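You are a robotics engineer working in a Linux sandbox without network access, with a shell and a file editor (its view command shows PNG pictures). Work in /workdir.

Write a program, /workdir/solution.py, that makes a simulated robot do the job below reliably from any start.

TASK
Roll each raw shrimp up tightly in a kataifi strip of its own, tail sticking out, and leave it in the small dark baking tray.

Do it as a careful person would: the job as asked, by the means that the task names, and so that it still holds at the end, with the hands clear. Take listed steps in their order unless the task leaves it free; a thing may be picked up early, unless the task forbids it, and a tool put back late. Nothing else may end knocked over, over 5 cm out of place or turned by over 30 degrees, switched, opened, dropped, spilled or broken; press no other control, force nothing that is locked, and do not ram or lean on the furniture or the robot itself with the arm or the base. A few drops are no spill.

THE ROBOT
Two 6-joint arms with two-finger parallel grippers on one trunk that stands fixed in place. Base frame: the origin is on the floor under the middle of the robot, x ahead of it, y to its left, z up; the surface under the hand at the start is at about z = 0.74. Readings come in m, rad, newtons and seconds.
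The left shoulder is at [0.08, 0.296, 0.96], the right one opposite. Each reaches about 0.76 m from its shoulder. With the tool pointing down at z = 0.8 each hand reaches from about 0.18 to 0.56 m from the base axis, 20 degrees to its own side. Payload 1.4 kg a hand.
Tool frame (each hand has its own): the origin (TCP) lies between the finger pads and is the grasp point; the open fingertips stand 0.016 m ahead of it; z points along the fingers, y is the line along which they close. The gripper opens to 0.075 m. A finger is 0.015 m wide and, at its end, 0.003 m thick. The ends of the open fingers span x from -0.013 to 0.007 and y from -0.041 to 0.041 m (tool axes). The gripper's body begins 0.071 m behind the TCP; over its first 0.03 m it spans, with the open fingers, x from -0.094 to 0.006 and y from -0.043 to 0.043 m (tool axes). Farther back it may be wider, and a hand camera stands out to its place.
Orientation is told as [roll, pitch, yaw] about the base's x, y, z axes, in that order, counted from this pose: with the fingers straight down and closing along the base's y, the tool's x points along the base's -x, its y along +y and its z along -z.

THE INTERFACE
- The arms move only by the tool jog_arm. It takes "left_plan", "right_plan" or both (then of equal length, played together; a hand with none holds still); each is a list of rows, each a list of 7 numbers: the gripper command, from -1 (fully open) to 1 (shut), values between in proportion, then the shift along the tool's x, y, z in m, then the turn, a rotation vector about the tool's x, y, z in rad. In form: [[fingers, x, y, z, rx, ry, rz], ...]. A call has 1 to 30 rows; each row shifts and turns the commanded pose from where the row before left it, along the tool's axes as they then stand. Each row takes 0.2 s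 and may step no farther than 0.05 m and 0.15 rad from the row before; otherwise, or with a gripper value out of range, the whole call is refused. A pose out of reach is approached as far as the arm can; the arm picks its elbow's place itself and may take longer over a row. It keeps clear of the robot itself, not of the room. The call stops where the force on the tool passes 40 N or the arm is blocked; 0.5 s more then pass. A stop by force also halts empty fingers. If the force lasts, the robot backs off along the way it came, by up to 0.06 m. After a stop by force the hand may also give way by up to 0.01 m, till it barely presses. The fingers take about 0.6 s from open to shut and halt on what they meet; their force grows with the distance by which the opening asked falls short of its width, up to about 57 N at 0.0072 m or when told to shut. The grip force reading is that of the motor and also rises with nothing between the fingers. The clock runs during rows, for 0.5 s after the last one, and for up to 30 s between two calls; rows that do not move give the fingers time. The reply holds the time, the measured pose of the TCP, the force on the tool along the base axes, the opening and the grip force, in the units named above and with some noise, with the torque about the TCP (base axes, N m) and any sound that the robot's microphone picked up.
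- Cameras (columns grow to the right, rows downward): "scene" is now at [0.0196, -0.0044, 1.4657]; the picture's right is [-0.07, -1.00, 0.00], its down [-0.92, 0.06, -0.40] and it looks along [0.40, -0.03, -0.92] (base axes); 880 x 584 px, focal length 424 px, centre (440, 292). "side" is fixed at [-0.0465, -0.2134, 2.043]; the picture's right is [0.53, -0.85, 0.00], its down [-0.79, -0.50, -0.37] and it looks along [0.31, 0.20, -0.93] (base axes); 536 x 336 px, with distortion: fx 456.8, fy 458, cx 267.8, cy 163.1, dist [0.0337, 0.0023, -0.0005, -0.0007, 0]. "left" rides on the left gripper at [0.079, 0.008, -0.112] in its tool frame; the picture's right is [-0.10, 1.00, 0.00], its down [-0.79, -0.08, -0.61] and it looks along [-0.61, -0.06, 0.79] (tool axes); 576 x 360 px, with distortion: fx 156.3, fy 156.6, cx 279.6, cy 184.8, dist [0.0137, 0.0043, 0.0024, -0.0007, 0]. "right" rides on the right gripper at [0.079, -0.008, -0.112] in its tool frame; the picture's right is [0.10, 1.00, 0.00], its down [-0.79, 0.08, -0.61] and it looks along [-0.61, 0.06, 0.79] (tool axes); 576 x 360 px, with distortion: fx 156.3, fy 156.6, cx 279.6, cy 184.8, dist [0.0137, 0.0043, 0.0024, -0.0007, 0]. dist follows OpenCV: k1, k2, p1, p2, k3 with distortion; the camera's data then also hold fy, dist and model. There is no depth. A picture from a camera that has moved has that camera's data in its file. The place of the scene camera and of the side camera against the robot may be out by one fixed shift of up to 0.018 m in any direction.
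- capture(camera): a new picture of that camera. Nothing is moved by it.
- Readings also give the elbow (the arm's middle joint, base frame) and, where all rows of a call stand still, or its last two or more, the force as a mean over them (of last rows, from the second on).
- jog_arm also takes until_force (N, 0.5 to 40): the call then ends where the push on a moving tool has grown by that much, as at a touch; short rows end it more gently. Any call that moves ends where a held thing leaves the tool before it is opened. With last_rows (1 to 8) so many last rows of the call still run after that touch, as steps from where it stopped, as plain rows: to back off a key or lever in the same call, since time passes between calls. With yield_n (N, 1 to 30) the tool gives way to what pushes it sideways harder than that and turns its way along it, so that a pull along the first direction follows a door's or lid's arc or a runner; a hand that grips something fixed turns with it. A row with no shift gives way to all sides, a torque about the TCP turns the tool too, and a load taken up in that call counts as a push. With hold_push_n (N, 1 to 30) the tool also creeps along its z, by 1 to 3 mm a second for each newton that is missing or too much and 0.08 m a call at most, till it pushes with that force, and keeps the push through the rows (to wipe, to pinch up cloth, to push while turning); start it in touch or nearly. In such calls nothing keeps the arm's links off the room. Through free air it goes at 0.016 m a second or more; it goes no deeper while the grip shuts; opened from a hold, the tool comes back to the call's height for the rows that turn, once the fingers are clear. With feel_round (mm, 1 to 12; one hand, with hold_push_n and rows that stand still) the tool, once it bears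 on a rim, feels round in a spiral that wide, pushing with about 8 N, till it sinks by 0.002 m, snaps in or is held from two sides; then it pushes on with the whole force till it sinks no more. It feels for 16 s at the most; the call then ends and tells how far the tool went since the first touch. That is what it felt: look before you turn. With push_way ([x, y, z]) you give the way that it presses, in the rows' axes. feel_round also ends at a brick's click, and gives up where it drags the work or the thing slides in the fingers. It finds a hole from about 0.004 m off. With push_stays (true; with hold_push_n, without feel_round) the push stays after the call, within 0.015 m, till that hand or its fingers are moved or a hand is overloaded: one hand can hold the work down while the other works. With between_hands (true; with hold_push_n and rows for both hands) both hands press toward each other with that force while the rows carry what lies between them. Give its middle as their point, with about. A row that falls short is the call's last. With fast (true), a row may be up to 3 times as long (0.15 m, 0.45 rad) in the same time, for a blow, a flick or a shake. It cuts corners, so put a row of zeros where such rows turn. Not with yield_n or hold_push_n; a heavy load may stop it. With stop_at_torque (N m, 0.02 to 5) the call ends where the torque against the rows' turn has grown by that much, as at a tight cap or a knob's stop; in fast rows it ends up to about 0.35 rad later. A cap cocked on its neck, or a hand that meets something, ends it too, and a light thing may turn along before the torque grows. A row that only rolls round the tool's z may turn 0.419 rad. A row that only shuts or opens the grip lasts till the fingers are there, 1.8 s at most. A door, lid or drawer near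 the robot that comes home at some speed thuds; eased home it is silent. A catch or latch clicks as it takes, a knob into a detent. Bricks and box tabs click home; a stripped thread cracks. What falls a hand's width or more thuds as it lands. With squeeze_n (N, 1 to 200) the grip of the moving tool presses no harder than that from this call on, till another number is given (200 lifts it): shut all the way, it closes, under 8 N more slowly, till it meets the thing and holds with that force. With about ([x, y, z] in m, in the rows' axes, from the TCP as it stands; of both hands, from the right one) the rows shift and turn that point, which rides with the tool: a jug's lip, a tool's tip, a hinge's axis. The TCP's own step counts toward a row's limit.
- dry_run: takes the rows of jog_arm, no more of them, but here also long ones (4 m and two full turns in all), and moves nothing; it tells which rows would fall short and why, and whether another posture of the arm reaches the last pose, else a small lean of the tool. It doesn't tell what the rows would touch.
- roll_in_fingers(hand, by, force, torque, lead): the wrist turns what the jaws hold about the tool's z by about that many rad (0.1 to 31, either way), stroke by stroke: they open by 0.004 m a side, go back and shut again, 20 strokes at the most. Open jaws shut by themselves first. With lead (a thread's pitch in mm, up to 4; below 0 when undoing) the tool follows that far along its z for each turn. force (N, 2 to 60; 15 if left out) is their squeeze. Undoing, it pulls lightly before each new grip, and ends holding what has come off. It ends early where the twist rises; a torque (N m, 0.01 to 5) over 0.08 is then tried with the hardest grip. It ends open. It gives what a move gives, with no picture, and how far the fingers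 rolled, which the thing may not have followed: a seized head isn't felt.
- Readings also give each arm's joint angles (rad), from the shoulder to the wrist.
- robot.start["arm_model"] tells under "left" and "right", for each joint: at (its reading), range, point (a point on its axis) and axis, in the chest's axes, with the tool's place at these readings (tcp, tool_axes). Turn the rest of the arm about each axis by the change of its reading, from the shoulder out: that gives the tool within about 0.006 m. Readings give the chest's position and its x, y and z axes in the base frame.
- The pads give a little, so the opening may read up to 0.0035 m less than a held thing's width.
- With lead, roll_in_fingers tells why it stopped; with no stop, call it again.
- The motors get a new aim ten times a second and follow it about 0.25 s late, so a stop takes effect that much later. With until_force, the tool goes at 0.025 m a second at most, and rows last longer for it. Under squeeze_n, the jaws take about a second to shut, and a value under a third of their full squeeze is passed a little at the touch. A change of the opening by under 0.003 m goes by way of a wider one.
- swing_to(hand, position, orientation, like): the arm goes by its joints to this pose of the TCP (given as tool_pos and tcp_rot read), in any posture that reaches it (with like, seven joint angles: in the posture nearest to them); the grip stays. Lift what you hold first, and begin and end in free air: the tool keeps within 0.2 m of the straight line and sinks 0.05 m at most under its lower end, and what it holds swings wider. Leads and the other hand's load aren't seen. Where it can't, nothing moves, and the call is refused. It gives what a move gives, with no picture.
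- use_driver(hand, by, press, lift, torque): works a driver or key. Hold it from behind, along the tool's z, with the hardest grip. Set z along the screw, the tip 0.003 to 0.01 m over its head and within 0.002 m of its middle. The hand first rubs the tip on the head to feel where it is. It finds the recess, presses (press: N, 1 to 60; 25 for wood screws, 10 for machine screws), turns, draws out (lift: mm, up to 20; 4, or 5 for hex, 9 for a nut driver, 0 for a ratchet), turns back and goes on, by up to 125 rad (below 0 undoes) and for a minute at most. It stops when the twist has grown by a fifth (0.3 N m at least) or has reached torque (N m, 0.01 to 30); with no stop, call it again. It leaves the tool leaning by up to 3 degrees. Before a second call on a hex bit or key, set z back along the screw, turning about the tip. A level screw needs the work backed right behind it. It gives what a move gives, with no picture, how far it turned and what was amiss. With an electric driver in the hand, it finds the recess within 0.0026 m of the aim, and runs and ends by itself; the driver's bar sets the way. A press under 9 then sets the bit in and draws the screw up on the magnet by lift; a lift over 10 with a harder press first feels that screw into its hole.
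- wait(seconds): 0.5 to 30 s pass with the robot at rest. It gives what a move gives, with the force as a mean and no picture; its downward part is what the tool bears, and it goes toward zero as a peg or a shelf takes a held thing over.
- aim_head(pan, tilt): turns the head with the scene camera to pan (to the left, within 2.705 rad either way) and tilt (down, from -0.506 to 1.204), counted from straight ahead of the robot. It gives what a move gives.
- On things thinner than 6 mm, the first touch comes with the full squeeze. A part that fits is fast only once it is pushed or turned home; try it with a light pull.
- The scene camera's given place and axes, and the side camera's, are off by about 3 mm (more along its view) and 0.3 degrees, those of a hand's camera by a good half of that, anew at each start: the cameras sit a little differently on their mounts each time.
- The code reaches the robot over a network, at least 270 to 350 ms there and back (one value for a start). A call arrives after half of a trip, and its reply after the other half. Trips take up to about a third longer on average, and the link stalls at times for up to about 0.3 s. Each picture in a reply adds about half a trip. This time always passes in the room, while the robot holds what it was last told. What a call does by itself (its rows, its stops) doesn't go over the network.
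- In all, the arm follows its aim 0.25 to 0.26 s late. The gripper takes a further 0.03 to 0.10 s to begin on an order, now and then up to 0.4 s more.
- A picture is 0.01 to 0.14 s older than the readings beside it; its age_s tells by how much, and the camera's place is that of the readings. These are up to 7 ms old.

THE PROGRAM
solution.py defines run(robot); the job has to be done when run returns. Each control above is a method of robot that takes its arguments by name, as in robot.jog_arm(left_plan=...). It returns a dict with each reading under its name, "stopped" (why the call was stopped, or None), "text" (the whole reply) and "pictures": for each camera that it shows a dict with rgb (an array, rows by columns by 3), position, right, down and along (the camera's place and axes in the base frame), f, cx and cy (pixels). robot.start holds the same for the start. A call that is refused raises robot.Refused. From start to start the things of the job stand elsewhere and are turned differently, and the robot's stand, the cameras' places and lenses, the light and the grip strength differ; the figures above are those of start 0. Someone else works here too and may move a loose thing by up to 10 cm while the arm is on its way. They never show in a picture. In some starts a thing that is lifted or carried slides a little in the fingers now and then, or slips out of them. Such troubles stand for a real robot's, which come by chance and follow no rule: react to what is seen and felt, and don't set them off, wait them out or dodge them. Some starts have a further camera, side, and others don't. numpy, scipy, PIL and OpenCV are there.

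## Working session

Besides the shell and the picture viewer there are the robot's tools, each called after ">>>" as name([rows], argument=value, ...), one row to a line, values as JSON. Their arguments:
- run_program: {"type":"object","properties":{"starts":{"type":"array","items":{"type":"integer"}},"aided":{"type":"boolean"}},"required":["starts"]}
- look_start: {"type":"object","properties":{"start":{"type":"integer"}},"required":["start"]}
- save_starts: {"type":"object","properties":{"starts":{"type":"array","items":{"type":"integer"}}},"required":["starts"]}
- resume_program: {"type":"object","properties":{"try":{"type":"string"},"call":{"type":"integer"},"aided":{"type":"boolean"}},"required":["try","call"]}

Start 0 reads:
time_s: 0.0
left_tool_pos: [0.3119, 0.2426, 1.0155]
left_tcp_rot: [-0.007, -0.005, -0.007]
left_wrist_force: [-0.1, -0.7, -0.5]
left_wrist_torque: [0.02, 0.02, 0.03]
left_width: 0.0749
left_grip_force: 0.1
left_joint angles: [0.188, 0.113, 0.0, 1.564, 1.457, 1.564, 0.182]
left_elbow: [0.1089, 0.2908, 1.2221]
right_tool_pos: [0.2729, -0.0159, 0.9547]
right_tcp_rot: [0.012, 0.0, 0.009]
right_wrist_force: [0.3, -0.7, -0.6]
right_wrist_torque: [0.0, -0.04, 0.0]
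right_width: 0.0749
right_grip_force: 0.1
right_joint angles: [0.834, 0.426, 0.0, 1.407, 1.3, 1.564, 0.826]
right_elbow: [0.147, -0.2041, 1.1999]
chest position: [-0.0, -0.0002, 0.9598]
chest axes: [[1.0, -0.0002, 0.0], [0.0002, 1.0, 0.0], [0.0, 0.0, 1.0]]
head pan, tilt: [-0.066, 1.162]
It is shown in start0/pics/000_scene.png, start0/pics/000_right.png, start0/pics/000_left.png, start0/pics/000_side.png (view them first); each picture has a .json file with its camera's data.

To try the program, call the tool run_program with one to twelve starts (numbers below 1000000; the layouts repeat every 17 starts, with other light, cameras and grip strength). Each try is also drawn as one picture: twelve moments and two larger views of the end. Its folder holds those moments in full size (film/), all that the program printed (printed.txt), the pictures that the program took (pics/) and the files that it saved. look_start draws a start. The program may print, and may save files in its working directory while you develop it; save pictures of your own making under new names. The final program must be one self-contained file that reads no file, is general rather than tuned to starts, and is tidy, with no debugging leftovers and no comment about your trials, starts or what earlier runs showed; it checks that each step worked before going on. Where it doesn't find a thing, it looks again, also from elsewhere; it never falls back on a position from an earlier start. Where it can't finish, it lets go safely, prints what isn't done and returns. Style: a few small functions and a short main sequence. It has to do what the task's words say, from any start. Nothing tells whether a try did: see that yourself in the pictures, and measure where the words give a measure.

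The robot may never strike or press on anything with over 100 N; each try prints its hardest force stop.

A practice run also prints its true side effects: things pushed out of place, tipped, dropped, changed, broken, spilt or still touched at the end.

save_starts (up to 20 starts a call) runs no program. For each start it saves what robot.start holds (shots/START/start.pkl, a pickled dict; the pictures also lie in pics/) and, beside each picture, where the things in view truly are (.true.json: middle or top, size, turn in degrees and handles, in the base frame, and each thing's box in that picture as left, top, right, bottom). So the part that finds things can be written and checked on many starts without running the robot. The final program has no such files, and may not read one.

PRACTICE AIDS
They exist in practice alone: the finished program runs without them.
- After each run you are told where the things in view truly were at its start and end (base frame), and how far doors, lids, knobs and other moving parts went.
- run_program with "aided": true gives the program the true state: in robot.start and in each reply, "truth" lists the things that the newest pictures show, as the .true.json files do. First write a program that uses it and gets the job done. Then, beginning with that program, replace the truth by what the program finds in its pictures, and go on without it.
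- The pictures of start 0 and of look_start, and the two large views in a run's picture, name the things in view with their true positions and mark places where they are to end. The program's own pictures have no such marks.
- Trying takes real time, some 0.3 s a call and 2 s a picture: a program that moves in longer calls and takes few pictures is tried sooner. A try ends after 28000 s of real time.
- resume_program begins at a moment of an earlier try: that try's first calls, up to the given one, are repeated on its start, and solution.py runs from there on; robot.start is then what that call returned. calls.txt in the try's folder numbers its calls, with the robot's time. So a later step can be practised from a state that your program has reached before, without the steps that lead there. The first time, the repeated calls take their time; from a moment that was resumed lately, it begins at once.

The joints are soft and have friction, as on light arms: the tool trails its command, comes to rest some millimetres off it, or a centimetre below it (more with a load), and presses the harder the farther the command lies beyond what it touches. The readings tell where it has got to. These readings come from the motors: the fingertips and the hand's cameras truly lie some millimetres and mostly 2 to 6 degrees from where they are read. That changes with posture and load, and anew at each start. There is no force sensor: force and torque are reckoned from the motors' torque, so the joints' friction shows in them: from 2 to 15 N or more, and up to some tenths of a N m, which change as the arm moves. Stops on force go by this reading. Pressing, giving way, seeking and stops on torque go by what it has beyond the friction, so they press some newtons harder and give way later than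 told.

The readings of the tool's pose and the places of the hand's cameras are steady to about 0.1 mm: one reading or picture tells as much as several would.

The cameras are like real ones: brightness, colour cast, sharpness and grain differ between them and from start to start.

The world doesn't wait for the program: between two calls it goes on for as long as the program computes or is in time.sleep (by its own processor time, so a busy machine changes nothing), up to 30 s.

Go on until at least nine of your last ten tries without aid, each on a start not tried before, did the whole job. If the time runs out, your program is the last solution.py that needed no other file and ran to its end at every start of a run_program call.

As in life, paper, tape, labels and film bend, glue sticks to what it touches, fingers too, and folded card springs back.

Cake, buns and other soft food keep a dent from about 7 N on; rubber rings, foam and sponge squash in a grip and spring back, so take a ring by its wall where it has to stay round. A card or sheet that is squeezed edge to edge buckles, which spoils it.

```bash
cd /workdir && ls -laR . | head -50 && cat start0/pics/*.json && nproc && free -g && python3 -V
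```

```text
.:
total 16
drwxr-xr-x  4 agent agent 4096 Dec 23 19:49 .
drwxr-xr-x 22 root  root  4096 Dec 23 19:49 ..
drwxr-xr-x  2 agent agent 4096 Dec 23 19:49 pics
drwxr-xr-x  3 agent agent 4096 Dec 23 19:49 start0

./pics:
total 8
drwxr-xr-x 2 agent agent 4096 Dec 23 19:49 .
drwxr-xr-x 4 agent agent 4096 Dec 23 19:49 ..

./start0:
total 12
drwxr-xr-x 3 agent agent 4096 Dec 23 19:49 .
drwxr-xr-x 4 agent agent 4096 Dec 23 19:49 ..
drwxr-xr-x 2 agent agent 4096 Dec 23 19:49 pics

./start0/pics:
total 1648
drwxr-xr-x 2 agent agent   4096 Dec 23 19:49 .
drwxr-xr-x 3 agent agent   4096 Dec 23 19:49 ..
-rw-r--r-- 1 agent agent    277 Jan  1  1970 000_left.json
-rw-r--r-- 1 agent agent 289596 Jan  1  1970 000_left.png
-rw-r--r-- 1 agent agent    277 Jan  1  1970 000_right.json
-rw-r--r-- 1 agent agent 332030 Jan  1  1970 000_right.png
-rw-r--r-- 1 agent agent    199 Jan  1  1970 000_scene.json
-rw-r--r-- 1 agent agent 747282 Jan  1  1970 000_scene.png
-rw-r--r-- 1 agent agent    276 Jan  1  1970 000_side.json
-rw-r--r-- 1 agent agent 286147 Jan  1  1970 000_side.png
{"position": [0.231, 0.2517, 1.1268], "right": [0.1026, 0.9947, -0.0074], "down": [0.7835, -0.0762, 0.6168], "along": [0.6129, -0.0691, -0.7871], "f": 156.3, "cx": 279.6, "cy": 184.8, "fy": 156.6, "dist": [0.0137, 0.0043, 0.0024, -0.0007, 0], "model": "radial", "age_s": 0.024}{"position": [0.1943, -0.0246, 1.0665], "right": [-0.1083, 0.9941, 0.0111], "down": [0.7862, 0.0788, 0.6129], "along": [0.6084, 0.0751, -0.7901], "f": 156.3, "cx": 279.6, "cy": 184.8, "fy": 156.6, "dist": [0.0137, 0.0043, 0.0024, -0.0007, 0], "model": "radial", "age_s": 0.042}{"position": [0.0196, -0.0044, 1.4657], "right": [-0.066, -0.9978, 0.0], "down": [-0.9159, 0.0606, -0.3968], "along": [0.3959, -0.0262, -0.9179], "f": 423.5, "cx": 440.0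, "cy": 292.0, "age_s": 0.045}{"position": [-0.0465, -0.2134, 2.043], "right": [0.5326, -0.8464, 0.0], "down": [-0.787, -0.4952, -0.3681], "along": [0.3115, 0.196, -0.9298], "f": 456.8, "cx": 267.8, "cy": 163.1, "fy": 458.0, "dist": [0.0337, 0.0023, -0.0005, -0.0007, 0], "model": "radial", "age_s": 0.094}2
               total        used        free      shared  buff/cache   available
Mem:               3           0           3           0           0           3
Swap:              0           0           0
Python 3.13.15
```

View /workdir/start0/pics/000_scene.png

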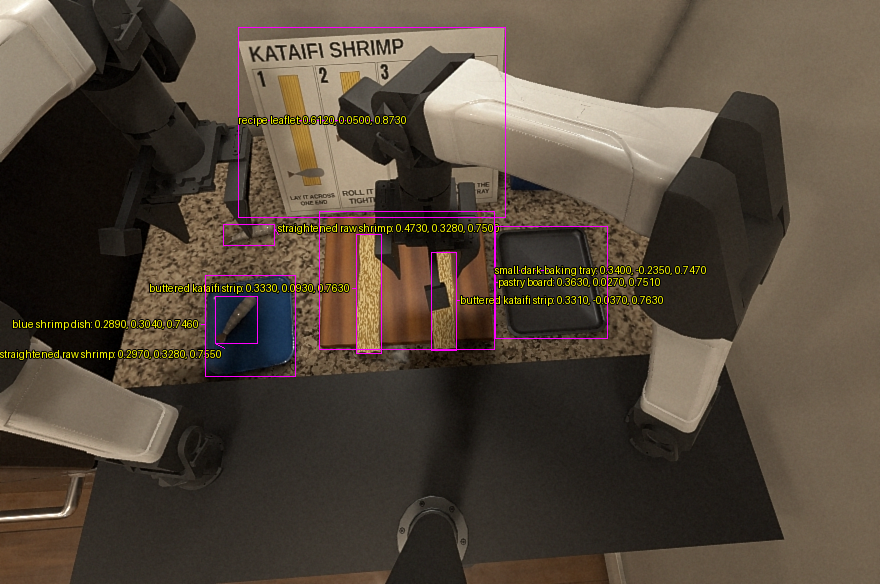

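View /workdir/start0/pics/000_right.png

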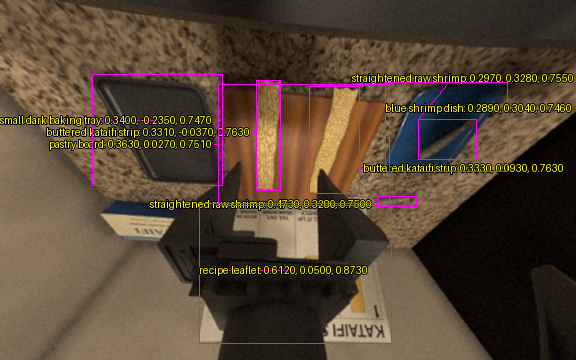

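View /workdir/start0/pics/000_left.png

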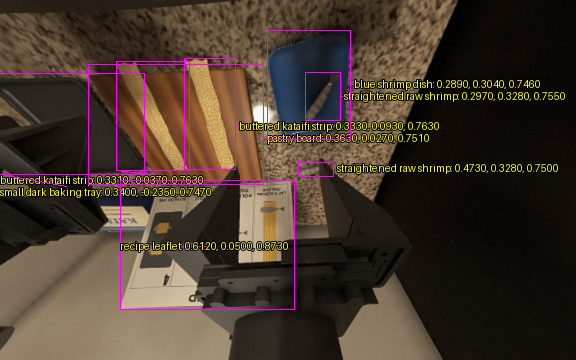

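View /workdir/start0/pics/000_side.png

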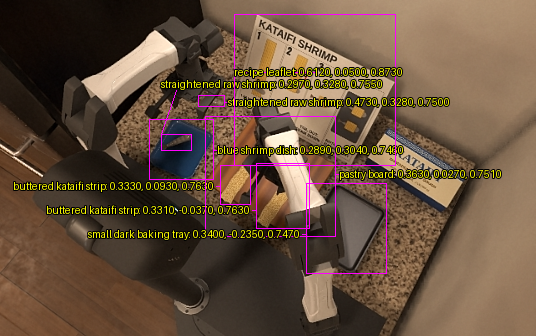

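>>> save_starts(starts=[0,1,2,3,4,5,6,7,8,9,10,11,12,13,14,15,16])

```text
shots/0: start.pkl, pics/000_scene.true.json, pics/000_right.true.json, pics/000_left.true.json, pics/000_side.true.json
shots/1: start.pkl, pics/000_scene.true.json, pics/000_right.true.json, pics/000_left.true.json, pics/000_side.true.json
shots/2: start.pkl, pics/000_scene.true.json, pics/000_right.true.json, pics/000_left.true.json, pics/000_side.true.json
shots/3: start.pkl, pics/000_scene.true.json, pics/000_right.true.json, pics/000_left.true.json, pics/000_side.true.json
shots/4: start.pkl, pics/000_scene.true.json, pics/000_right.true.json, pics/000_left.true.json, pics/000_side.true.json
shots/5: start.pkl, pics/000_scene.true.json, pics/000_right.true.json, pics/000_left.true.json, pics/000_side.true.json
shots/6: start.pkl, pics/000_scene.true.json, pics/000_right.true.json, pics/000_left.true.json, pics/000_side.true.json
shots/7: start.pkl, pics/000_scene.true.json, pics/000_right.true.json, pics/000_left.true.json, pics/000_side.true.json
shots/8: start.pkl, pics/000_scene.true.json, pics/000_right.true.json, pics/000_left.true.json, pics/000_side.true.json
shots/9: start.pkl, pics/000_scene.true.json, pics/000_right.true.json, pics/000_left.true.json, pics/000_side.true.json
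shots/10: start.pkl, pics/000_scene.true.json, pics/000_right.true.json, pics/000_left.true.json, pics/000_side.true.json
shots/11: start.pkl, pics/000_scene.true.json, pics/000_right.true.json, pics/000_left.true.json, pics/000_side.true.json
shots/12: start.pkl, pics/000_scene.true.json, pics/000_right.true.json, pics/000_left.true.json, pics/000_side.true.json
shots/13: start.pkl, pics/000_scene.true.json, pics/000_right.true.json, pics/000_left.true.json, pics/000_side.true.json
shots/14: start.pkl, pics/000_scene.true.json, pics/000_right.true.json, pics/000_left.true.json, pics/000_side.true.json
shots/15: start.pkl, pics/000_scene.true.json, pics/000_right.true.json, pics/000_left.true.json, pics/000_side.true.json
shots/16: start.pkl, pics/000_scene.true.json, pics/000_right.true.json, pics/000_left.true.json, pics/000_side.true.json
```

```bash
cd /workdir && ls -R shots | head -40; cat shots/0/pics/*scene.true.json shots/0/*scene*.true.json 2>/dev/null
```

```text
shots:
0
1
10
11
12
13
14
15
16
2
3
4
5
6
7
8
9

shots/0:
pics
start.pkl

shots/0/pics:
000_left.json
000_left.png
000_left.true.json
000_right.json
000_right.png
000_right.true.json
000_scene.json
000_scene.png
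000_scene.true.json
000_side.json
000_side.png
000_side.true.json

shots/1:
pics
start.pkl
{"time_s": 0.0, "things": [{"name": "small dark baking tray", "top": [0.34, -0.235, 0.744], "size": [0.156, 0.196], "yaw": -90.0}, {"name": "buttered kataifi strip", "centre": [0.333, 0.093, 0.763], "corners": [[0.449, 0.074, 0.763], [0.449, 0.109, 0.763], [0.219, 0.114, 0.761], [0.218, 0.074, 0.761]], "top_z": 0.763, "own_corners": [[0.219, 0.114, 0.761], [0.218, 0.074, 0.761], [0.449, 0.074, 0.763], [0.449, 0.109, 0.763]], "lies_open": 1.0, "box": [356, 234, 381, 353]}, {"name": "buttered kataifi strip", "centre": [0.331, -0.037, 0.763], "corners": [[0.445, -0.058, 0.763], [0.448, -0.019, 0.763], [0.216, -0.017, 0.761], [0.217, -0.054, 0.761]], "top_z": 0.763, "own_corners": [[0.216, -0.017, 0.761], [0.217, -0.054, 0.761], [0.445, -0.058, 0.763], [0.448, -0.019, 0.763]], "lies_open": 1.0, "box": [431, 252, 456, 350]}, {"name": "straightened raw shrimp", "centre": [0.297, 0.328, 0.755], "size": [0.095, 0.023, 0.02], "yaw": -34.0, "tilt": 0, "foot_top_z": [0.745, 0.765], "box": [215, 296, 257, 343]}, {"name": "straightened raw shrimp", "centre": [0.473, 0.328, 0.75], "size": [0.095, 0.023, 0.02], "yaw": -76.0, "tilt": 0, "foot_top_z": [0.74, 0.76], "box": [223, 224, 274, 245]}, {"name": "pastry board", "centre": [0.363, 0.027, 0.751], "size": [0.3, 0.26, 0.022], "yaw": -91.0, "tilt": 0, "foot_top_z": [0.74, 0.762], "box": [319, 211, 494, 349]}, {"name": "blue shrimp dish", "centre": [0.289, 0.304, 0.746], "size": [0.15, 0.17, 0.012], "yaw": -83.0, "tilt": 0, "foot_top_z": [0.74, 0.752], "box": [205, 275, 295, 376]}, {"name": "small dark baking tray", "centre": [0.34, -0.235, 0.747], "size": [0.17, 0.21, 0.014], "yaw": -90.0, "tilt": 0, "foot_top_z": [0.74, 0.754], "box": [495, 226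, 607, 338]}, {"name": "recipe leaflet", "centre": [0.612, 0.05, 0.873], "size": [0.42, 0.193, 0.265], "yaw": -89.0, "tilt": 0, "foot_top_z": [0.74, 1.005], "box": [238, 27, 505, 217]}]}
```

```bash
cd /workdir && python3 -c "
import json,glob,pickle
import numpy as np
for s in range(17):
    d={}
    things=[]
    for f in sorted(glob.glob(f'shots/{s}/pics/*.true.json')):
        for t in json.load(open(f))['things']:
            k=(t['name'],tuple(t.get('centre',t.get('top'))))
            if k not in d: d[k]=t
    st=pickle.load(open(f'shots/{s}/start.pkl','rb'))
    print('==',s,list(st['pictures']),st['left_tool_pos'],st['right_tool_pos'],st['chest position'], st['head pan, tilt'])
    for k,t in sorted(d.items()):
        if 'top' in t: continue
        print('  ',t['name'],t['centre'],t.get('size'),t.get('yaw'),t.get('own_corners',''))
"
python3 -c "
import pickle
st=pickle.load(open('/workdir/shots/0/start.pkl','rb'))
for k,v in st.items():
    if k!='pictures': print(k,':',v)
print(st['pictures']['scene'].keys())
"
```

```text
== 0 ['scene', 'right', 'left', 'side'] [0.3119, 0.2426, 1.0155] [0.2729, -0.0159, 0.9547] [-0.0, -0.0002, 0.9598] [-0.066, 1.162]
   blue shrimp dish [0.289, 0.304, 0.746] [0.15, 0.17, 0.012] -83.0 
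   buttered kataifi strip [0.331, -0.037, 0.763] None None [[0.216, -0.017, 0.761], [0.217, -0.054, 0.761], [0.445, -0.058, 0.763], [0.448, -0.019, 0.763]]
   buttered kataifi strip [0.333, 0.093, 0.763] None None [[0.219, 0.114, 0.761], [0.218, 0.074, 0.761], [0.449, 0.074, 0.763], [0.449, 0.109, 0.763]]
   pastry board [0.363, 0.027, 0.751] [0.3, 0.26, 0.022] -91.0 
   recipe leaflet [0.612, 0.05, 0.873] [0.42, 0.193, 0.265] -89.0 
   small dark baking tray [0.34, -0.235, 0.747] [0.17, 0.21, 0.014] -90.0 
   straightened raw shrimp [0.297, 0.328, 0.755] [0.095, 0.023, 0.02] -34.0 
   straightened raw shrimp [0.473, 0.328, 0.75] [0.095, 0.023, 0.02] -76.0 
== 1 ['scene', 'right', 'left', 'side'] [0.3114, 0.1198, 0.9996] [0.3052, -0.1353, 0.9945] [0.0, 0.0001, 0.9599] [-0.098, 1.066]
   blue shrimp dish [0.536, 0.257, 0.746] [0.15, 0.17, 0.012] -112.0 
   buttered kataifi strip [0.483, 0.05, 0.763] None None [[0.368, 0.068, 0.761], [0.368, 0.028, 0.761], [0.599, 0.034, 0.763], [0.598, 0.07, 0.763]]
   buttered kataifi strip [0.484, -0.08, 0.763] None None [[0.368, -0.062, 0.761], [0.371, -0.099, 0.761], [0.598, -0.097, 0.763], [0.6, -0.058, 0.763]]
   pastry board [0.515, -0.015, 0.751] [0.3, 0.26, 0.022] -89.0 
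   small dark baking tray [0.49, -0.285, 0.747] [0.17, 0.21, 0.014] -90.0 
   straightened raw shrimp [0.324, 0.179, 0.75] [0.095, 0.023, 0.02] -88.0 
   straightened raw shrimp [0.537, 0.289, 0.755] [0.095, 0.023, 0.02] -134.0 
== 2 ['scene', 'right', 'left', 'side'] [0.3224, 0.0938, 0.9542] [0.289, -0.168, 1.0239] [0.0, 0.0001, 0.9602] [-0.269, 1.047]
   blue shrimp dish [0.434, 0.151, 0.746] [0.15, 0.17, 0.012] -98.0 
   buttered kataifi strip [0.457, -0.181, 0.763] None None [[0.342, -0.156, 0.761], [0.342, -0.194, 0.761], [0.569, -0.205, 0.763], [0.573, -0.166, 0.763]]
   buttered kataifi strip [0.463, -0.051, 0.763] None None [[0.349, -0.026, 0.761], [0.347, -0.066, 0.761], [0.577, -0.074, 0.763], [0.579, -0.038, 0.763]]
   pastry board [0.491, -0.117, 0.751] [0.3, 0.26, 0.022] -93.0 
   small dark baking tray [0.49, -0.385, 0.747] [0.17, 0.21, 0.014] -90.0 
   straightened raw shrimp [0.418, 0.185, 0.755] [0.095, 0.023, 0.02] 17.0 
   straightened raw shrimp [0.664, 0.167, 0.75] [0.095, 0.023, 0.02] -136.0 
== 3 ['scene', 'right', 'left', 'side'] [0.3112, 0.2449, 0.9945] [0.2707, -0.05, 0.9891] [-0.0001, 0.0001, 0.9599] [-0.058, 1.03]
   blue shrimp dish [0.304, 0.334, 0.746] [0.15, 0.17, 0.012] -88.0 
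   buttered kataifi strip [0.319, -0.028, 0.763] None None [[0.206, 0.001, 0.761], [0.204, -0.036, 0.761], [0.431, -0.057, 0.763], [0.437, -0.018, 0.763]]
   buttered kataifi strip [0.331, 0.101, 0.763] None None [[0.218, 0.131, 0.761], [0.214, 0.091, 0.761], [0.445, 0.074, 0.763], [0.448, 0.109, 0.763]]
   pastry board [0.356, 0.033, 0.751] [0.3, 0.26, 0.022] -95.0 
   recipe leaflet [0.666, 0.046, 0.873] [0.42, 0.193, 0.265] -91.0 
   small dark baking tray [0.39, -0.235, 0.747] [0.17, 0.21, 0.014] -90.0 
   straightened raw shrimp [0.261, 0.316, 0.755] [0.095, 0.023, 0.02] 139.0 
   straightened raw shrimp [0.376, 0.314, 0.755] [0.095, 0.023, 0.02] 96.0 
== 4 ['scene', 'right', 'left', 'side'] [0.3506, 0.1847, 0.9545] [0.3258, -0.0794, 0.9547] [0.0, -0.0, 0.9597] [-0.061, 1.134]
   blue shrimp dish [0.383, 0.312, 0.746] [0.15, 0.17, 0.012] -96.0 
   buttered kataifi strip [0.338, -0.058, 0.763] None None [[0.224, -0.033, 0.761], [0.224, -0.071, 0.761], [0.451, -0.082, 0.763], [0.455, -0.043, 0.763]]
   buttered kataifi strip [0.345, 0.072, 0.763] None None [[0.231, 0.097, 0.761], [0.229, 0.057, 0.761], [0.459, 0.049, 0.763], [0.461, 0.085, 0.763]]
   pastry board [0.372, 0.005, 0.751] [0.3, 0.26, 0.022] -93.0 
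   recipe leaflet [0.655, 0.033, 0.873] [0.42, 0.193, 0.265] -91.0 
   small dark baking tray [0.39, -0.285, 0.747] [0.17, 0.21, 0.014] -90.0 
   straightened raw shrimp [0.391, 0.283, 0.755] [0.095, 0.023, 0.02] -66.0 
   straightened raw shrimp [0.513, 0.231, 0.75] [0.095, 0.023, 0.02] 90.0 
== 5 ['scene', 'right', 'left', 'side'] [0.3087, 0.1285, 0.9544] [0.3067, -0.1326, 1.0093] [0.0002, -0.0001, 0.9601] [-0.182, 1.08]
   blue shrimp dish [0.367, 0.244, 0.746] [0.15, 0.17, 0.012] -90.0 
   buttered kataifi strip [0.36, -0.105, 0.763] None None [[0.249, -0.067, 0.761], [0.245, -0.104, 0.761], [0.469, -0.142, 0.763], [0.477, -0.104, 0.763]]
   buttered kataifi strip [0.381, 0.023, 0.763] None None [[0.271, 0.061, 0.761], [0.264, 0.022, 0.761], [0.492, -0.013, 0.763], [0.498, 0.023, 0.763]]
   pastry board [0.401, -0.046, 0.751] [0.3, 0.26, 0.022] -100.0 
   recipe leaflet [0.713, 0.026, 0.873] [0.42, 0.193, 0.265] -89.0 
   small dark baking tray [0.44, -0.335, 0.747] [0.17, 0.21, 0.014] -90.0 
   straightened raw shrimp [0.41, 0.221, 0.755] [0.095, 0.023, 0.02] -42.0 
   straightened raw shrimp [0.53, 0.255, 0.75] [0.095, 0.023, 0.02] 73.0 
== 6 ['scene', 'right', 'left', 'side'] [0.3089, 0.1275, 0.9544] [0.3574, -0.1679, 0.9545] [0.0001, 0.0, 0.9601] [-0.251, 1.072]
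   blue shrimp dish [0.402, 0.21, 0.746] [0.15, 0.17, 0.012] -97.0 
   buttered kataifi strip [0.383, -0.012, 0.763] None None [[0.268, 0.004, 0.761], [0.269, -0.036, 0.761], [0.499, -0.025, 0.763], [0.498, 0.011, 0.763]]
   buttered kataifi strip [0.388, -0.141, 0.763] None None [[0.271, -0.127, 0.761], [0.275, -0.164, 0.761], [0.502, -0.156, 0.763], [0.503, -0.117, 0.763]]
   pastry board [0.417, -0.076, 0.751] [0.3, 0.26, 0.022] -88.0 
   recipe leaflet [0.697, 0.074, 0.873] [0.42, 0.193, 0.265] -87.0 
   small dark baking tray [0.44, -0.335, 0.747] [0.17, 0.21, 0.014] -90.0 
   straightened raw shrimp [0.428, 0.214, 0.755] [0.095, 0.023, 0.02] 86.0 
   straightened raw shrimp [0.466, 0.187, 0.755] [0.095, 0.023, 0.02] -100.0 
== 7 ['scene', 'right', 'left', 'side'] [0.312, 0.1181, 0.9874] [0.3091, -0.1309, 1.0123] [-0.0001, -0.0, 0.9601] [-0.016, 1.084]
   blue shrimp dish [0.529, 0.192, 0.746] [0.15, 0.17, 0.012] -85.0 
   buttered kataifi strip [0.428, -0.145, 0.763] None None [[0.314, -0.117, 0.761], [0.314, -0.154, 0.761], [0.54, -0.172, 0.763], [0.545, -0.134, 0.763]]
   buttered kataifi strip [0.439, -0.016, 0.763] None None [[0.325, 0.013, 0.761], [0.322, -0.027, 0.761], [0.552, -0.042, 0.763], [0.555, -0.006, 0.763]]
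   pastry board [0.464, -0.083, 0.751] [0.3, 0.26, 0.022] -95.0 
   small dark baking tray [0.49, -0.385, 0.747] [0.17, 0.21, 0.014] -90.0 
   straightened raw shrimp [0.368, 0.177, 0.75] [0.095, 0.023, 0.02] 135.0 
   straightened raw shrimp [0.498, 0.246, 0.756] [0.095, 0.023, 0.02] -158.0 
== 8 ['scene', 'right', 'left', 'side'] [0.3143, 0.1186, 0.954] [0.2896, -0.1664, 1.0061] [-0.0001, -0.0001, 0.9599] [-0.188, 1.101]
   blue shrimp dish [0.314, 0.199, 0.746] [0.15, 0.17, 0.012] -84.0 
   buttered kataifi strip [0.368, -0.009, 0.763] None None [[0.252, 0.006, 0.761], [0.253, -0.034, 0.761], [0.484, -0.023, 0.763], [0.483, 0.013, 0.763]]
   buttered kataifi strip [0.372, -0.139, 0.763] None None [[0.256, -0.125, 0.761], [0.259, -0.162, 0.761], [0.487, -0.154, 0.763], [0.487, -0.115, 0.763]]
   pastry board [0.401, -0.073, 0.751] [0.3, 0.26, 0.022] -88.0 
   recipe leaflet [0.656, -0.032, 0.873] [0.42, 0.193, 0.265] -88.0 
   small dark baking tray [0.39, -0.335, 0.747] [0.17, 0.21, 0.014] -90.0 
   straightened raw shrimp [0.335, 0.216, 0.755] [0.095, 0.023, 0.02] 37.0 
   straightened raw shrimp [0.461, 0.174, 0.75] [0.095, 0.023, 0.02] -122.0 
== 9 ['scene', 'right', 'left', 'side'] [0.3511, 0.1811, 0.9545] [0.2625, -0.0758, 0.9992] [0.0, 0.0001, 0.9599] [-0.229, 1.133]
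   blue shrimp dish [0.39, 0.22, 0.746] [0.15, 0.17, 0.012] -90.0 
   buttered kataifi strip [0.373, -0.002, 0.763] None None [[0.257, 0.017, 0.761], [0.257, -0.024, 0.761], [0.488, -0.018, 0.763], [0.488, 0.018, 0.763]]
   buttered kataifi strip [0.374, -0.132, 0.763] None None [[0.258, -0.114, 0.761], [0.26, -0.151, 0.761], [0.487, -0.149, 0.763], [0.489, -0.11, 0.763]]
   pastry board [0.404, -0.067, 0.751] [0.3, 0.26, 0.022] -90.0 
   recipe leaflet [0.656, -0.063, 0.873] [0.42, 0.193, 0.265] -91.0 
   small dark baking tray [0.39, -0.335, 0.747] [0.17, 0.21, 0.014] -90.0 
   straightened raw shrimp [0.265, 0.213, 0.75] [0.095, 0.023, 0.02] 89.0 
   straightened raw shrimp [0.537, 0.231, 0.75] [0.095, 0.023, 0.02] 84.0 
== 10 ['scene', 'right', 'left', 'side'] [0.3598, 0.1671, 0.9545] [0.2968, -0.1534, 1.0235] [0.0, 0.0001, 0.96] [-0.058, 1.105]
   blue shrimp dish [0.39, 0.22, 0.746] [0.15, 0.17, 0.012] -90.0 
   buttered kataifi strip [0.318, 0.009, 0.763] None None [[0.201, 0.02, 0.761], [0.204, -0.02, 0.761], [0.434, -0.001, 0.763], [0.432, 0.035, 0.763]]
   buttered kataifi strip [0.326, -0.121, 0.763] None None [[0.21, -0.11, 0.761], [0.214, -0.147, 0.761], [0.441, -0.132, 0.763], [0.441, -0.093, 0.763]]
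   pastry board [0.353, -0.054, 0.751] [0.3, 0.26, 0.022] -86.0 
   recipe leaflet [0.617, -0.04, 0.873] [0.42, 0.193, 0.265] -91.0 
   small dark baking tray [0.39, -0.335, 0.747] [0.17, 0.21, 0.014] -90.0 
   straightened raw shrimp [0.255, 0.18, 0.75] [0.095, 0.023, 0.02] -62.0 
   straightened raw shrimp [0.569, 0.24, 0.75] [0.095, 0.023, 0.02] -107.0 
== 11 ['scene', 'right', 'left', 'side'] [0.3062, 0.1333, 0.9905] [0.314, -0.1171, 0.954] [-0.0002, -0.0002, 0.96] [-0.274, 1.04]
   blue shrimp dish [0.443, 0.225, 0.746] [0.15, 0.17, 0.012] -90.0 
   buttered kataifi strip [0.388, -0.001, 0.763] None None [[0.272, -0.003, 0.761], [0.279, -0.042, 0.761], [0.505, 0.002, 0.763], [0.499, 0.038, 0.763]]
   buttered kataifi strip [0.411, -0.129, 0.763] None None [[0.294, -0.131, 0.761], [0.303, -0.167, 0.761], [0.526, -0.127, 0.763], [0.522, -0.089, 0.763]]
   pastry board [0.43, -0.06, 0.751] [0.3, 0.26, 0.022] -80.0 
   recipe leaflet [0.71, -0.05, 0.873] [0.42, 0.193, 0.265] -91.0 
   small dark baking tray [0.44, -0.335, 0.747] [0.17, 0.21, 0.014] -90.0 
   straightened raw shrimp [0.29, 0.175, 0.75] [0.095, 0.023, 0.02] -66.0 
   straightened raw shrimp [0.424, 0.272, 0.755] [0.095, 0.023, 0.02] 19.0 
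== 12 ['scene', 'right', 'left', 'side'] [0.31, 0.2468, 0.9856] [0.2732, -0.0014, 0.9551] [-0.0001, 0.0, 0.9601] [0.089, 1.079]
   blue shrimp dish [0.356, 0.381, 0.746] [0.15, 0.17, 0.012] -92.0 
   buttered kataifi strip [0.412, 0.043, 0.763] None None [[0.296, 0.063, 0.761], [0.298, 0.026, 0.761], [0.525, 0.023, 0.763], [0.528, 0.062, 0.763]]
   buttered kataifi strip [0.413, 0.173, 0.763] None None [[0.298, 0.193, 0.761], [0.297, 0.153, 0.761], [0.528, 0.155, 0.763], [0.529, 0.191, 0.763]]
   pastry board [0.443, 0.108, 0.751] [0.3, 0.26, 0.022] -91.0 
   recipe leaflet [0.704, 0.091, 0.873] [0.42, 0.193, 0.265] -90.0 
   small dark baking tray [0.44, -0.185, 0.747] [0.17, 0.21, 0.014] -90.0 
   straightened raw shrimp [0.39, 0.378, 0.755] [0.095, 0.023, 0.02] -96.0 
   straightened raw shrimp [0.524, 0.391, 0.75] [0.095, 0.023, 0.02] -124.0 
== 13 ['scene', 'right', 'left', 'side'] [0.2541, 0.2997, 0.9887] [0.2731, 0.0155, 0.9547] [-0.0001, -0.0001, 0.9601] [0.127, 1.129]
   blue shrimp dish [0.392, 0.376, 0.746] [0.15, 0.17, 0.012] -81.0 
   buttered kataifi strip [0.355, 0.048, 0.763] None None [[0.24, 0.071, 0.761], [0.241, 0.034, 0.761], [0.468, 0.025, 0.763], [0.472, 0.064, 0.763]]
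   buttered kataifi strip [0.36, 0.178, 0.763] None None [[0.245, 0.201, 0.761], [0.244, 0.161, 0.761], [0.475, 0.157, 0.763], [0.476, 0.192, 0.763]]
   pastry board [0.388, 0.112, 0.751] [0.3, 0.26, 0.022] -92.0 
   recipe leaflet [0.65, 0.107, 0.873] [0.42, 0.193, 0.265] -88.0 
   small dark baking tray [0.39, -0.185, 0.747] [0.17, 0.21, 0.014] -90.0 
   straightened raw shrimp [0.335, 0.368, 0.756] [0.095, 0.023, 0.02] -42.0 
   straightened raw shrimp [0.426, 0.38, 0.755] [0.095, 0.023, 0.02] -85.0 
== 14 ['scene', 'right', 'left', 'side'] [0.2523, 0.1053, 1.0143] [0.3555, -0.171, 0.9548] [-0.0, 0.0001, 0.96] [-0.014, 1.031]
   blue shrimp dish [0.416, 0.266, 0.746] [0.15, 0.17, 0.012] -117.0 
   buttered kataifi strip [0.327, 0.032, 0.763] None None [[0.211, 0.043, 0.761], [0.213, 0.003, 0.761], [0.443, 0.023, 0.763], [0.441, 0.059, 0.763]]
   buttered kataifi strip [0.336, -0.097, 0.763] None None [[0.219, -0.087, 0.761], [0.224, -0.124, 0.761], [0.451, -0.108, 0.763], [0.45, -0.069, 0.763]]
   pastry board [0.362, -0.03, 0.751] [0.3, 0.26, 0.022] -86.0 
   recipe leaflet [0.653, 0.016, 0.873] [0.42, 0.193, 0.265] -88.0 
   sealed dough carton [0.65, -0.428, 0.765] [0.26, 0.12, 0.05] -94.0 
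   small dark baking tray [0.39, -0.335, 0.747] [0.17, 0.21, 0.014] -90.0 
   straightened raw shrimp [0.348, 0.24, 0.756] [0.095, 0.023, 0.02] -36.0 
   straightened raw shrimp [0.47, 0.279, 0.755] [0.095, 0.023, 0.02] 113.0 
== 15 ['scene', 'right', 'left', 'side'] [0.3076, 0.1348, 0.9541] [0.3276, -0.0758, 0.9543] [-0.0, -0.0001, 0.96] [-0.171, 1.061]
   blue shrimp dish [0.437, 0.282, 0.746] [0.15, 0.17, 0.012] -107.0 
   buttered kataifi strip [0.424, 0.05, 0.763] None None [[0.308, 0.066, 0.761], [0.309, 0.026, 0.761], [0.54, 0.036, 0.763], [0.539, 0.072, 0.763]]
   buttered kataifi strip [0.427, -0.08, 0.763] None None [[0.311, -0.064, 0.761], [0.314, -0.101, 0.761], [0.541, -0.095, 0.763], [0.543, -0.056, 0.763]]
   pastry board [0.457, -0.014, 0.751] [0.3, 0.26, 0.022] -88.0 
   recipe leaflet [0.759, 0.0, 0.873] [0.42, 0.193, 0.265] -90.0 
   small dark baking tray [0.49, -0.285, 0.747] [0.17, 0.21, 0.014] -90.0 
   straightened raw shrimp [0.409, 0.26, 0.755] [0.095, 0.023, 0.02] 48.0 
   straightened raw shrimp [0.615, 0.235, 0.75] [0.095, 0.023, 0.02] 66.0 
== 16 ['scene', 'right', 'left', 'side'] [0.2768, 0.19, 1.0181] [0.3244, -0.0842, 0.9545] [0.0001, -0.0001, 0.96] [-0.063, 1.049]
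   blue shrimp dish [0.245, 0.277, 0.746] [0.15, 0.17, 0.012] -83.0 
   buttered kataifi strip [0.294, -0.074, 0.763] None None [[0.179, -0.053, 0.761], [0.18, -0.09, 0.761], [0.407, -0.094, 0.763], [0.41, -0.055, 0.763]]
   buttered kataifi strip [0.296, 0.056, 0.763] None None [[0.181, 0.077, 0.761], [0.18, 0.037, 0.761], [0.411, 0.038, 0.763], [0.412, 0.073, 0.763]]
   pastry board [0.326, -0.009, 0.751] [0.3, 0.26, 0.022] -91.0 
   recipe leaflet [0.6, 0.057, 0.873] [0.42, 0.193, 0.265] -89.0 
   small dark baking tray [0.34, -0.285, 0.747] [0.17, 0.21, 0.014] -90.0 
   straightened raw shrimp [0.239, 0.249, 0.755] [0.095, 0.023, 0.02] 101.0 
   straightened raw shrimp [0.443, 0.348, 0.75] [0.095, 0.023, 0.02] -69.0 
stopped : None
text : time_s: 0.0
left_tool_pos: [0.3119, 0.2426, 1.0155]
left_tcp_rot: [-0.007, -0.005, -0.007]
left_wrist_force: [-0.1, -0.7, -0.5]
left_wrist_torque: [0.02, 0.02, 0.03]
left_width: 0.0749
left_grip_force: 0.1
left_joint angles: [0.188, 0.113, 0.0, 1.564, 1.457, 1.564, 0.182]
left_elbow: [0.1089, 0.2908, 1.2221]
right_tool_pos: [0.2729, -0.0159, 0.9547]
right_tcp_rot: [0.012, 0.0, 0.009]
right_wrist_force: [0.3, -0.7, -0.6]
right_wrist_torque: [0.0, -0.04, 0.0]
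right_width: 0.0749
right_grip_force: 0.1
right_joint angles: [0.834, 0.426, 0.0, 1.407, 1.3, 1.564, 0.826]
right_elbow: [0.147, -0.2041, 1.1999]
chest position: [-0.0, -0.0002, 0.9598]
chest axes: [[1.0, -0.0002, 0.0], [0.0002, 1.0, 0.0], [0.0, 0.0, 1.0]]
head pan, tilt: [-0.066, 1.162]
time_s : 0.0
left_tool_pos : [0.3119, 0.2426, 1.0155]
left_tcp_rot : [-0.007, -0.005, -0.007]
left_wrist_force : [-0.1, -0.7, -0.5]
left_wrist_torque : [0.02, 0.02, 0.03]
left_width : 0.0749
left_grip_force : 0.1
left_joint angles : [0.188, 0.113, 0.0, 1.564, 1.457, 1.564, 0.182]
left_elbow : [0.1089, 0.2908, 1.2221]
right_tool_pos : [0.2729, -0.0159, 0.9547]
right_tcp_rot : [0.012, 0.0, 0.009]
right_wrist_force : [0.3, -0.7, -0.6]
right_wrist_torque : [0.0, -0.04, 0.0]
right_width : 0.0749
right_grip_force : 0.1
right_joint angles : [0.834, 0.426, 0.0, 1.407, 1.3, 1.564, 0.826]
right_elbow : [0.147, -0.2041, 1.1999]
chest position : [-0.0, -0.0002, 0.9598]
chest axes : [[1.0, -0.0002, 0.0], [0.0002, 1.0, 0.0], [0.0, 0.0, 1.0]]
head pan, tilt : [-0.066, 1.162]
arm_model : {'left': {'at': [0.18884, 0.11345, 0.0, 1.56347, 1.45805, 1.56434, 0.18186], 'range': [[-2.58309, 3.01942], [-1.53589, 2.05949], [0.0, 0.0], [0.03491, 3.05433], [-1.53589, 1.53589], [0.03491, 3.10669], [-2.05949, 2.05949]], 'point': [[0.06, 0.3, -0.0409], [0.0796, 0.2962, 0.0], [0.0796, 0.2962, 0.0], [0.109, 0.2906, 0.2623], [0.3545, 0.2437, 0.296], [0.3938, 0.2362, 0.2223], [0.3552, 0.2433, 0.1867]], 'axis': [[0.0, 0.0, -1.0], [0.1878, 0.9822, 0.0], [0.0, 0.0, 0.0], [0.1878, 0.9822, 0.0], [0.1878, 0.9822, 0.0], [0.9822, -0.1878, 0.0066], [-0.0053, 0.0076, 1.0]], 'slides': [False, False, False, False, False, False, False], 'tcp': [0.3119, 0.2426, 0.0555], 'tool_axes': [[-1.0, 0.0069, -0.0054], [0.007, 0.9999, -0.0076],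 [0.0053, -0.0076, -1.0]]}, 'right': {'at': [0.83374, 0.42586, 0.0, 1.40639, 1.30062, 1.56312, 0.82467], 'range': [[-2.58309, 3.01942], [-1.53589, 2.05949], [0.0, 0.0], [0.03491, 3.05433], [-1.53589, 1.53589], [0.03491, 3.10669], [-2.05949, 2.05949]], 'point': [[0.06, -0.3, -0.0409], [0.0734, -0.2852, 0.0], [0.0734, -0.2852, 0.0], [0.1467, -0.2044, 0.2404], [0.3163, -0.0177, 0.235], [0.3433, 0.012, 0.1614], [0.3167, -0.0168, 0.1257]], 'axis': [[0.0, 0.0, 1.0], [-0.7404, 0.6722, 0.0], [0.0, 0.0, 0.0], [-0.7404, 0.6722, 0.0], [-0.7404, 0.6722, 0.0], [-0.6721, -0.7404, -0.0087], [0.0002, 0.0115, -0.9999]], 'slides': [False, False, False, False, False, False, False], 'tcp': [0.2727, -0.0157, -0.0053], 'tool_axes': [[-1.0, -0.009, -0.0003], [-0.009, 0.9999, 0.0115], [0.0002, 0.0115, -0.9999]]}}
dict_keys(['position', 'right', 'down', 'along', 'f', 'cx', 'cy', 'age_s', 'rgb'])
```

```bash
cd /workdir && mkdir -p v && python3 -c "
from PIL import Image
import pickle
ims=[Image.fromarray(pickle.load(open(f'shots/{s}/start.pkl','rb'))['pictures']['scene']['rgb']) for s in range(17)]
print([i.size for i in ims])
for k in range(2):
    W=Image.new('RGB',(660*3,438*3))
    for j,im in enumerate(ims[k*9:k*9+9]):
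        W.paste(im.resize((660,438)),((j%3)*660,(j//3)*438))
    W.save(f'v/all{k}.png')
"
```

```text
[(880, 584), (880, 584), (880, 584), (880, 584), (880, 584), (880, 584), (880, 584), (880, 584), (880, 584), (880, 584), (880, 584), (880, 584), (880, 584), (880, 584), (880, 584), (880, 584), (880, 584)]
```

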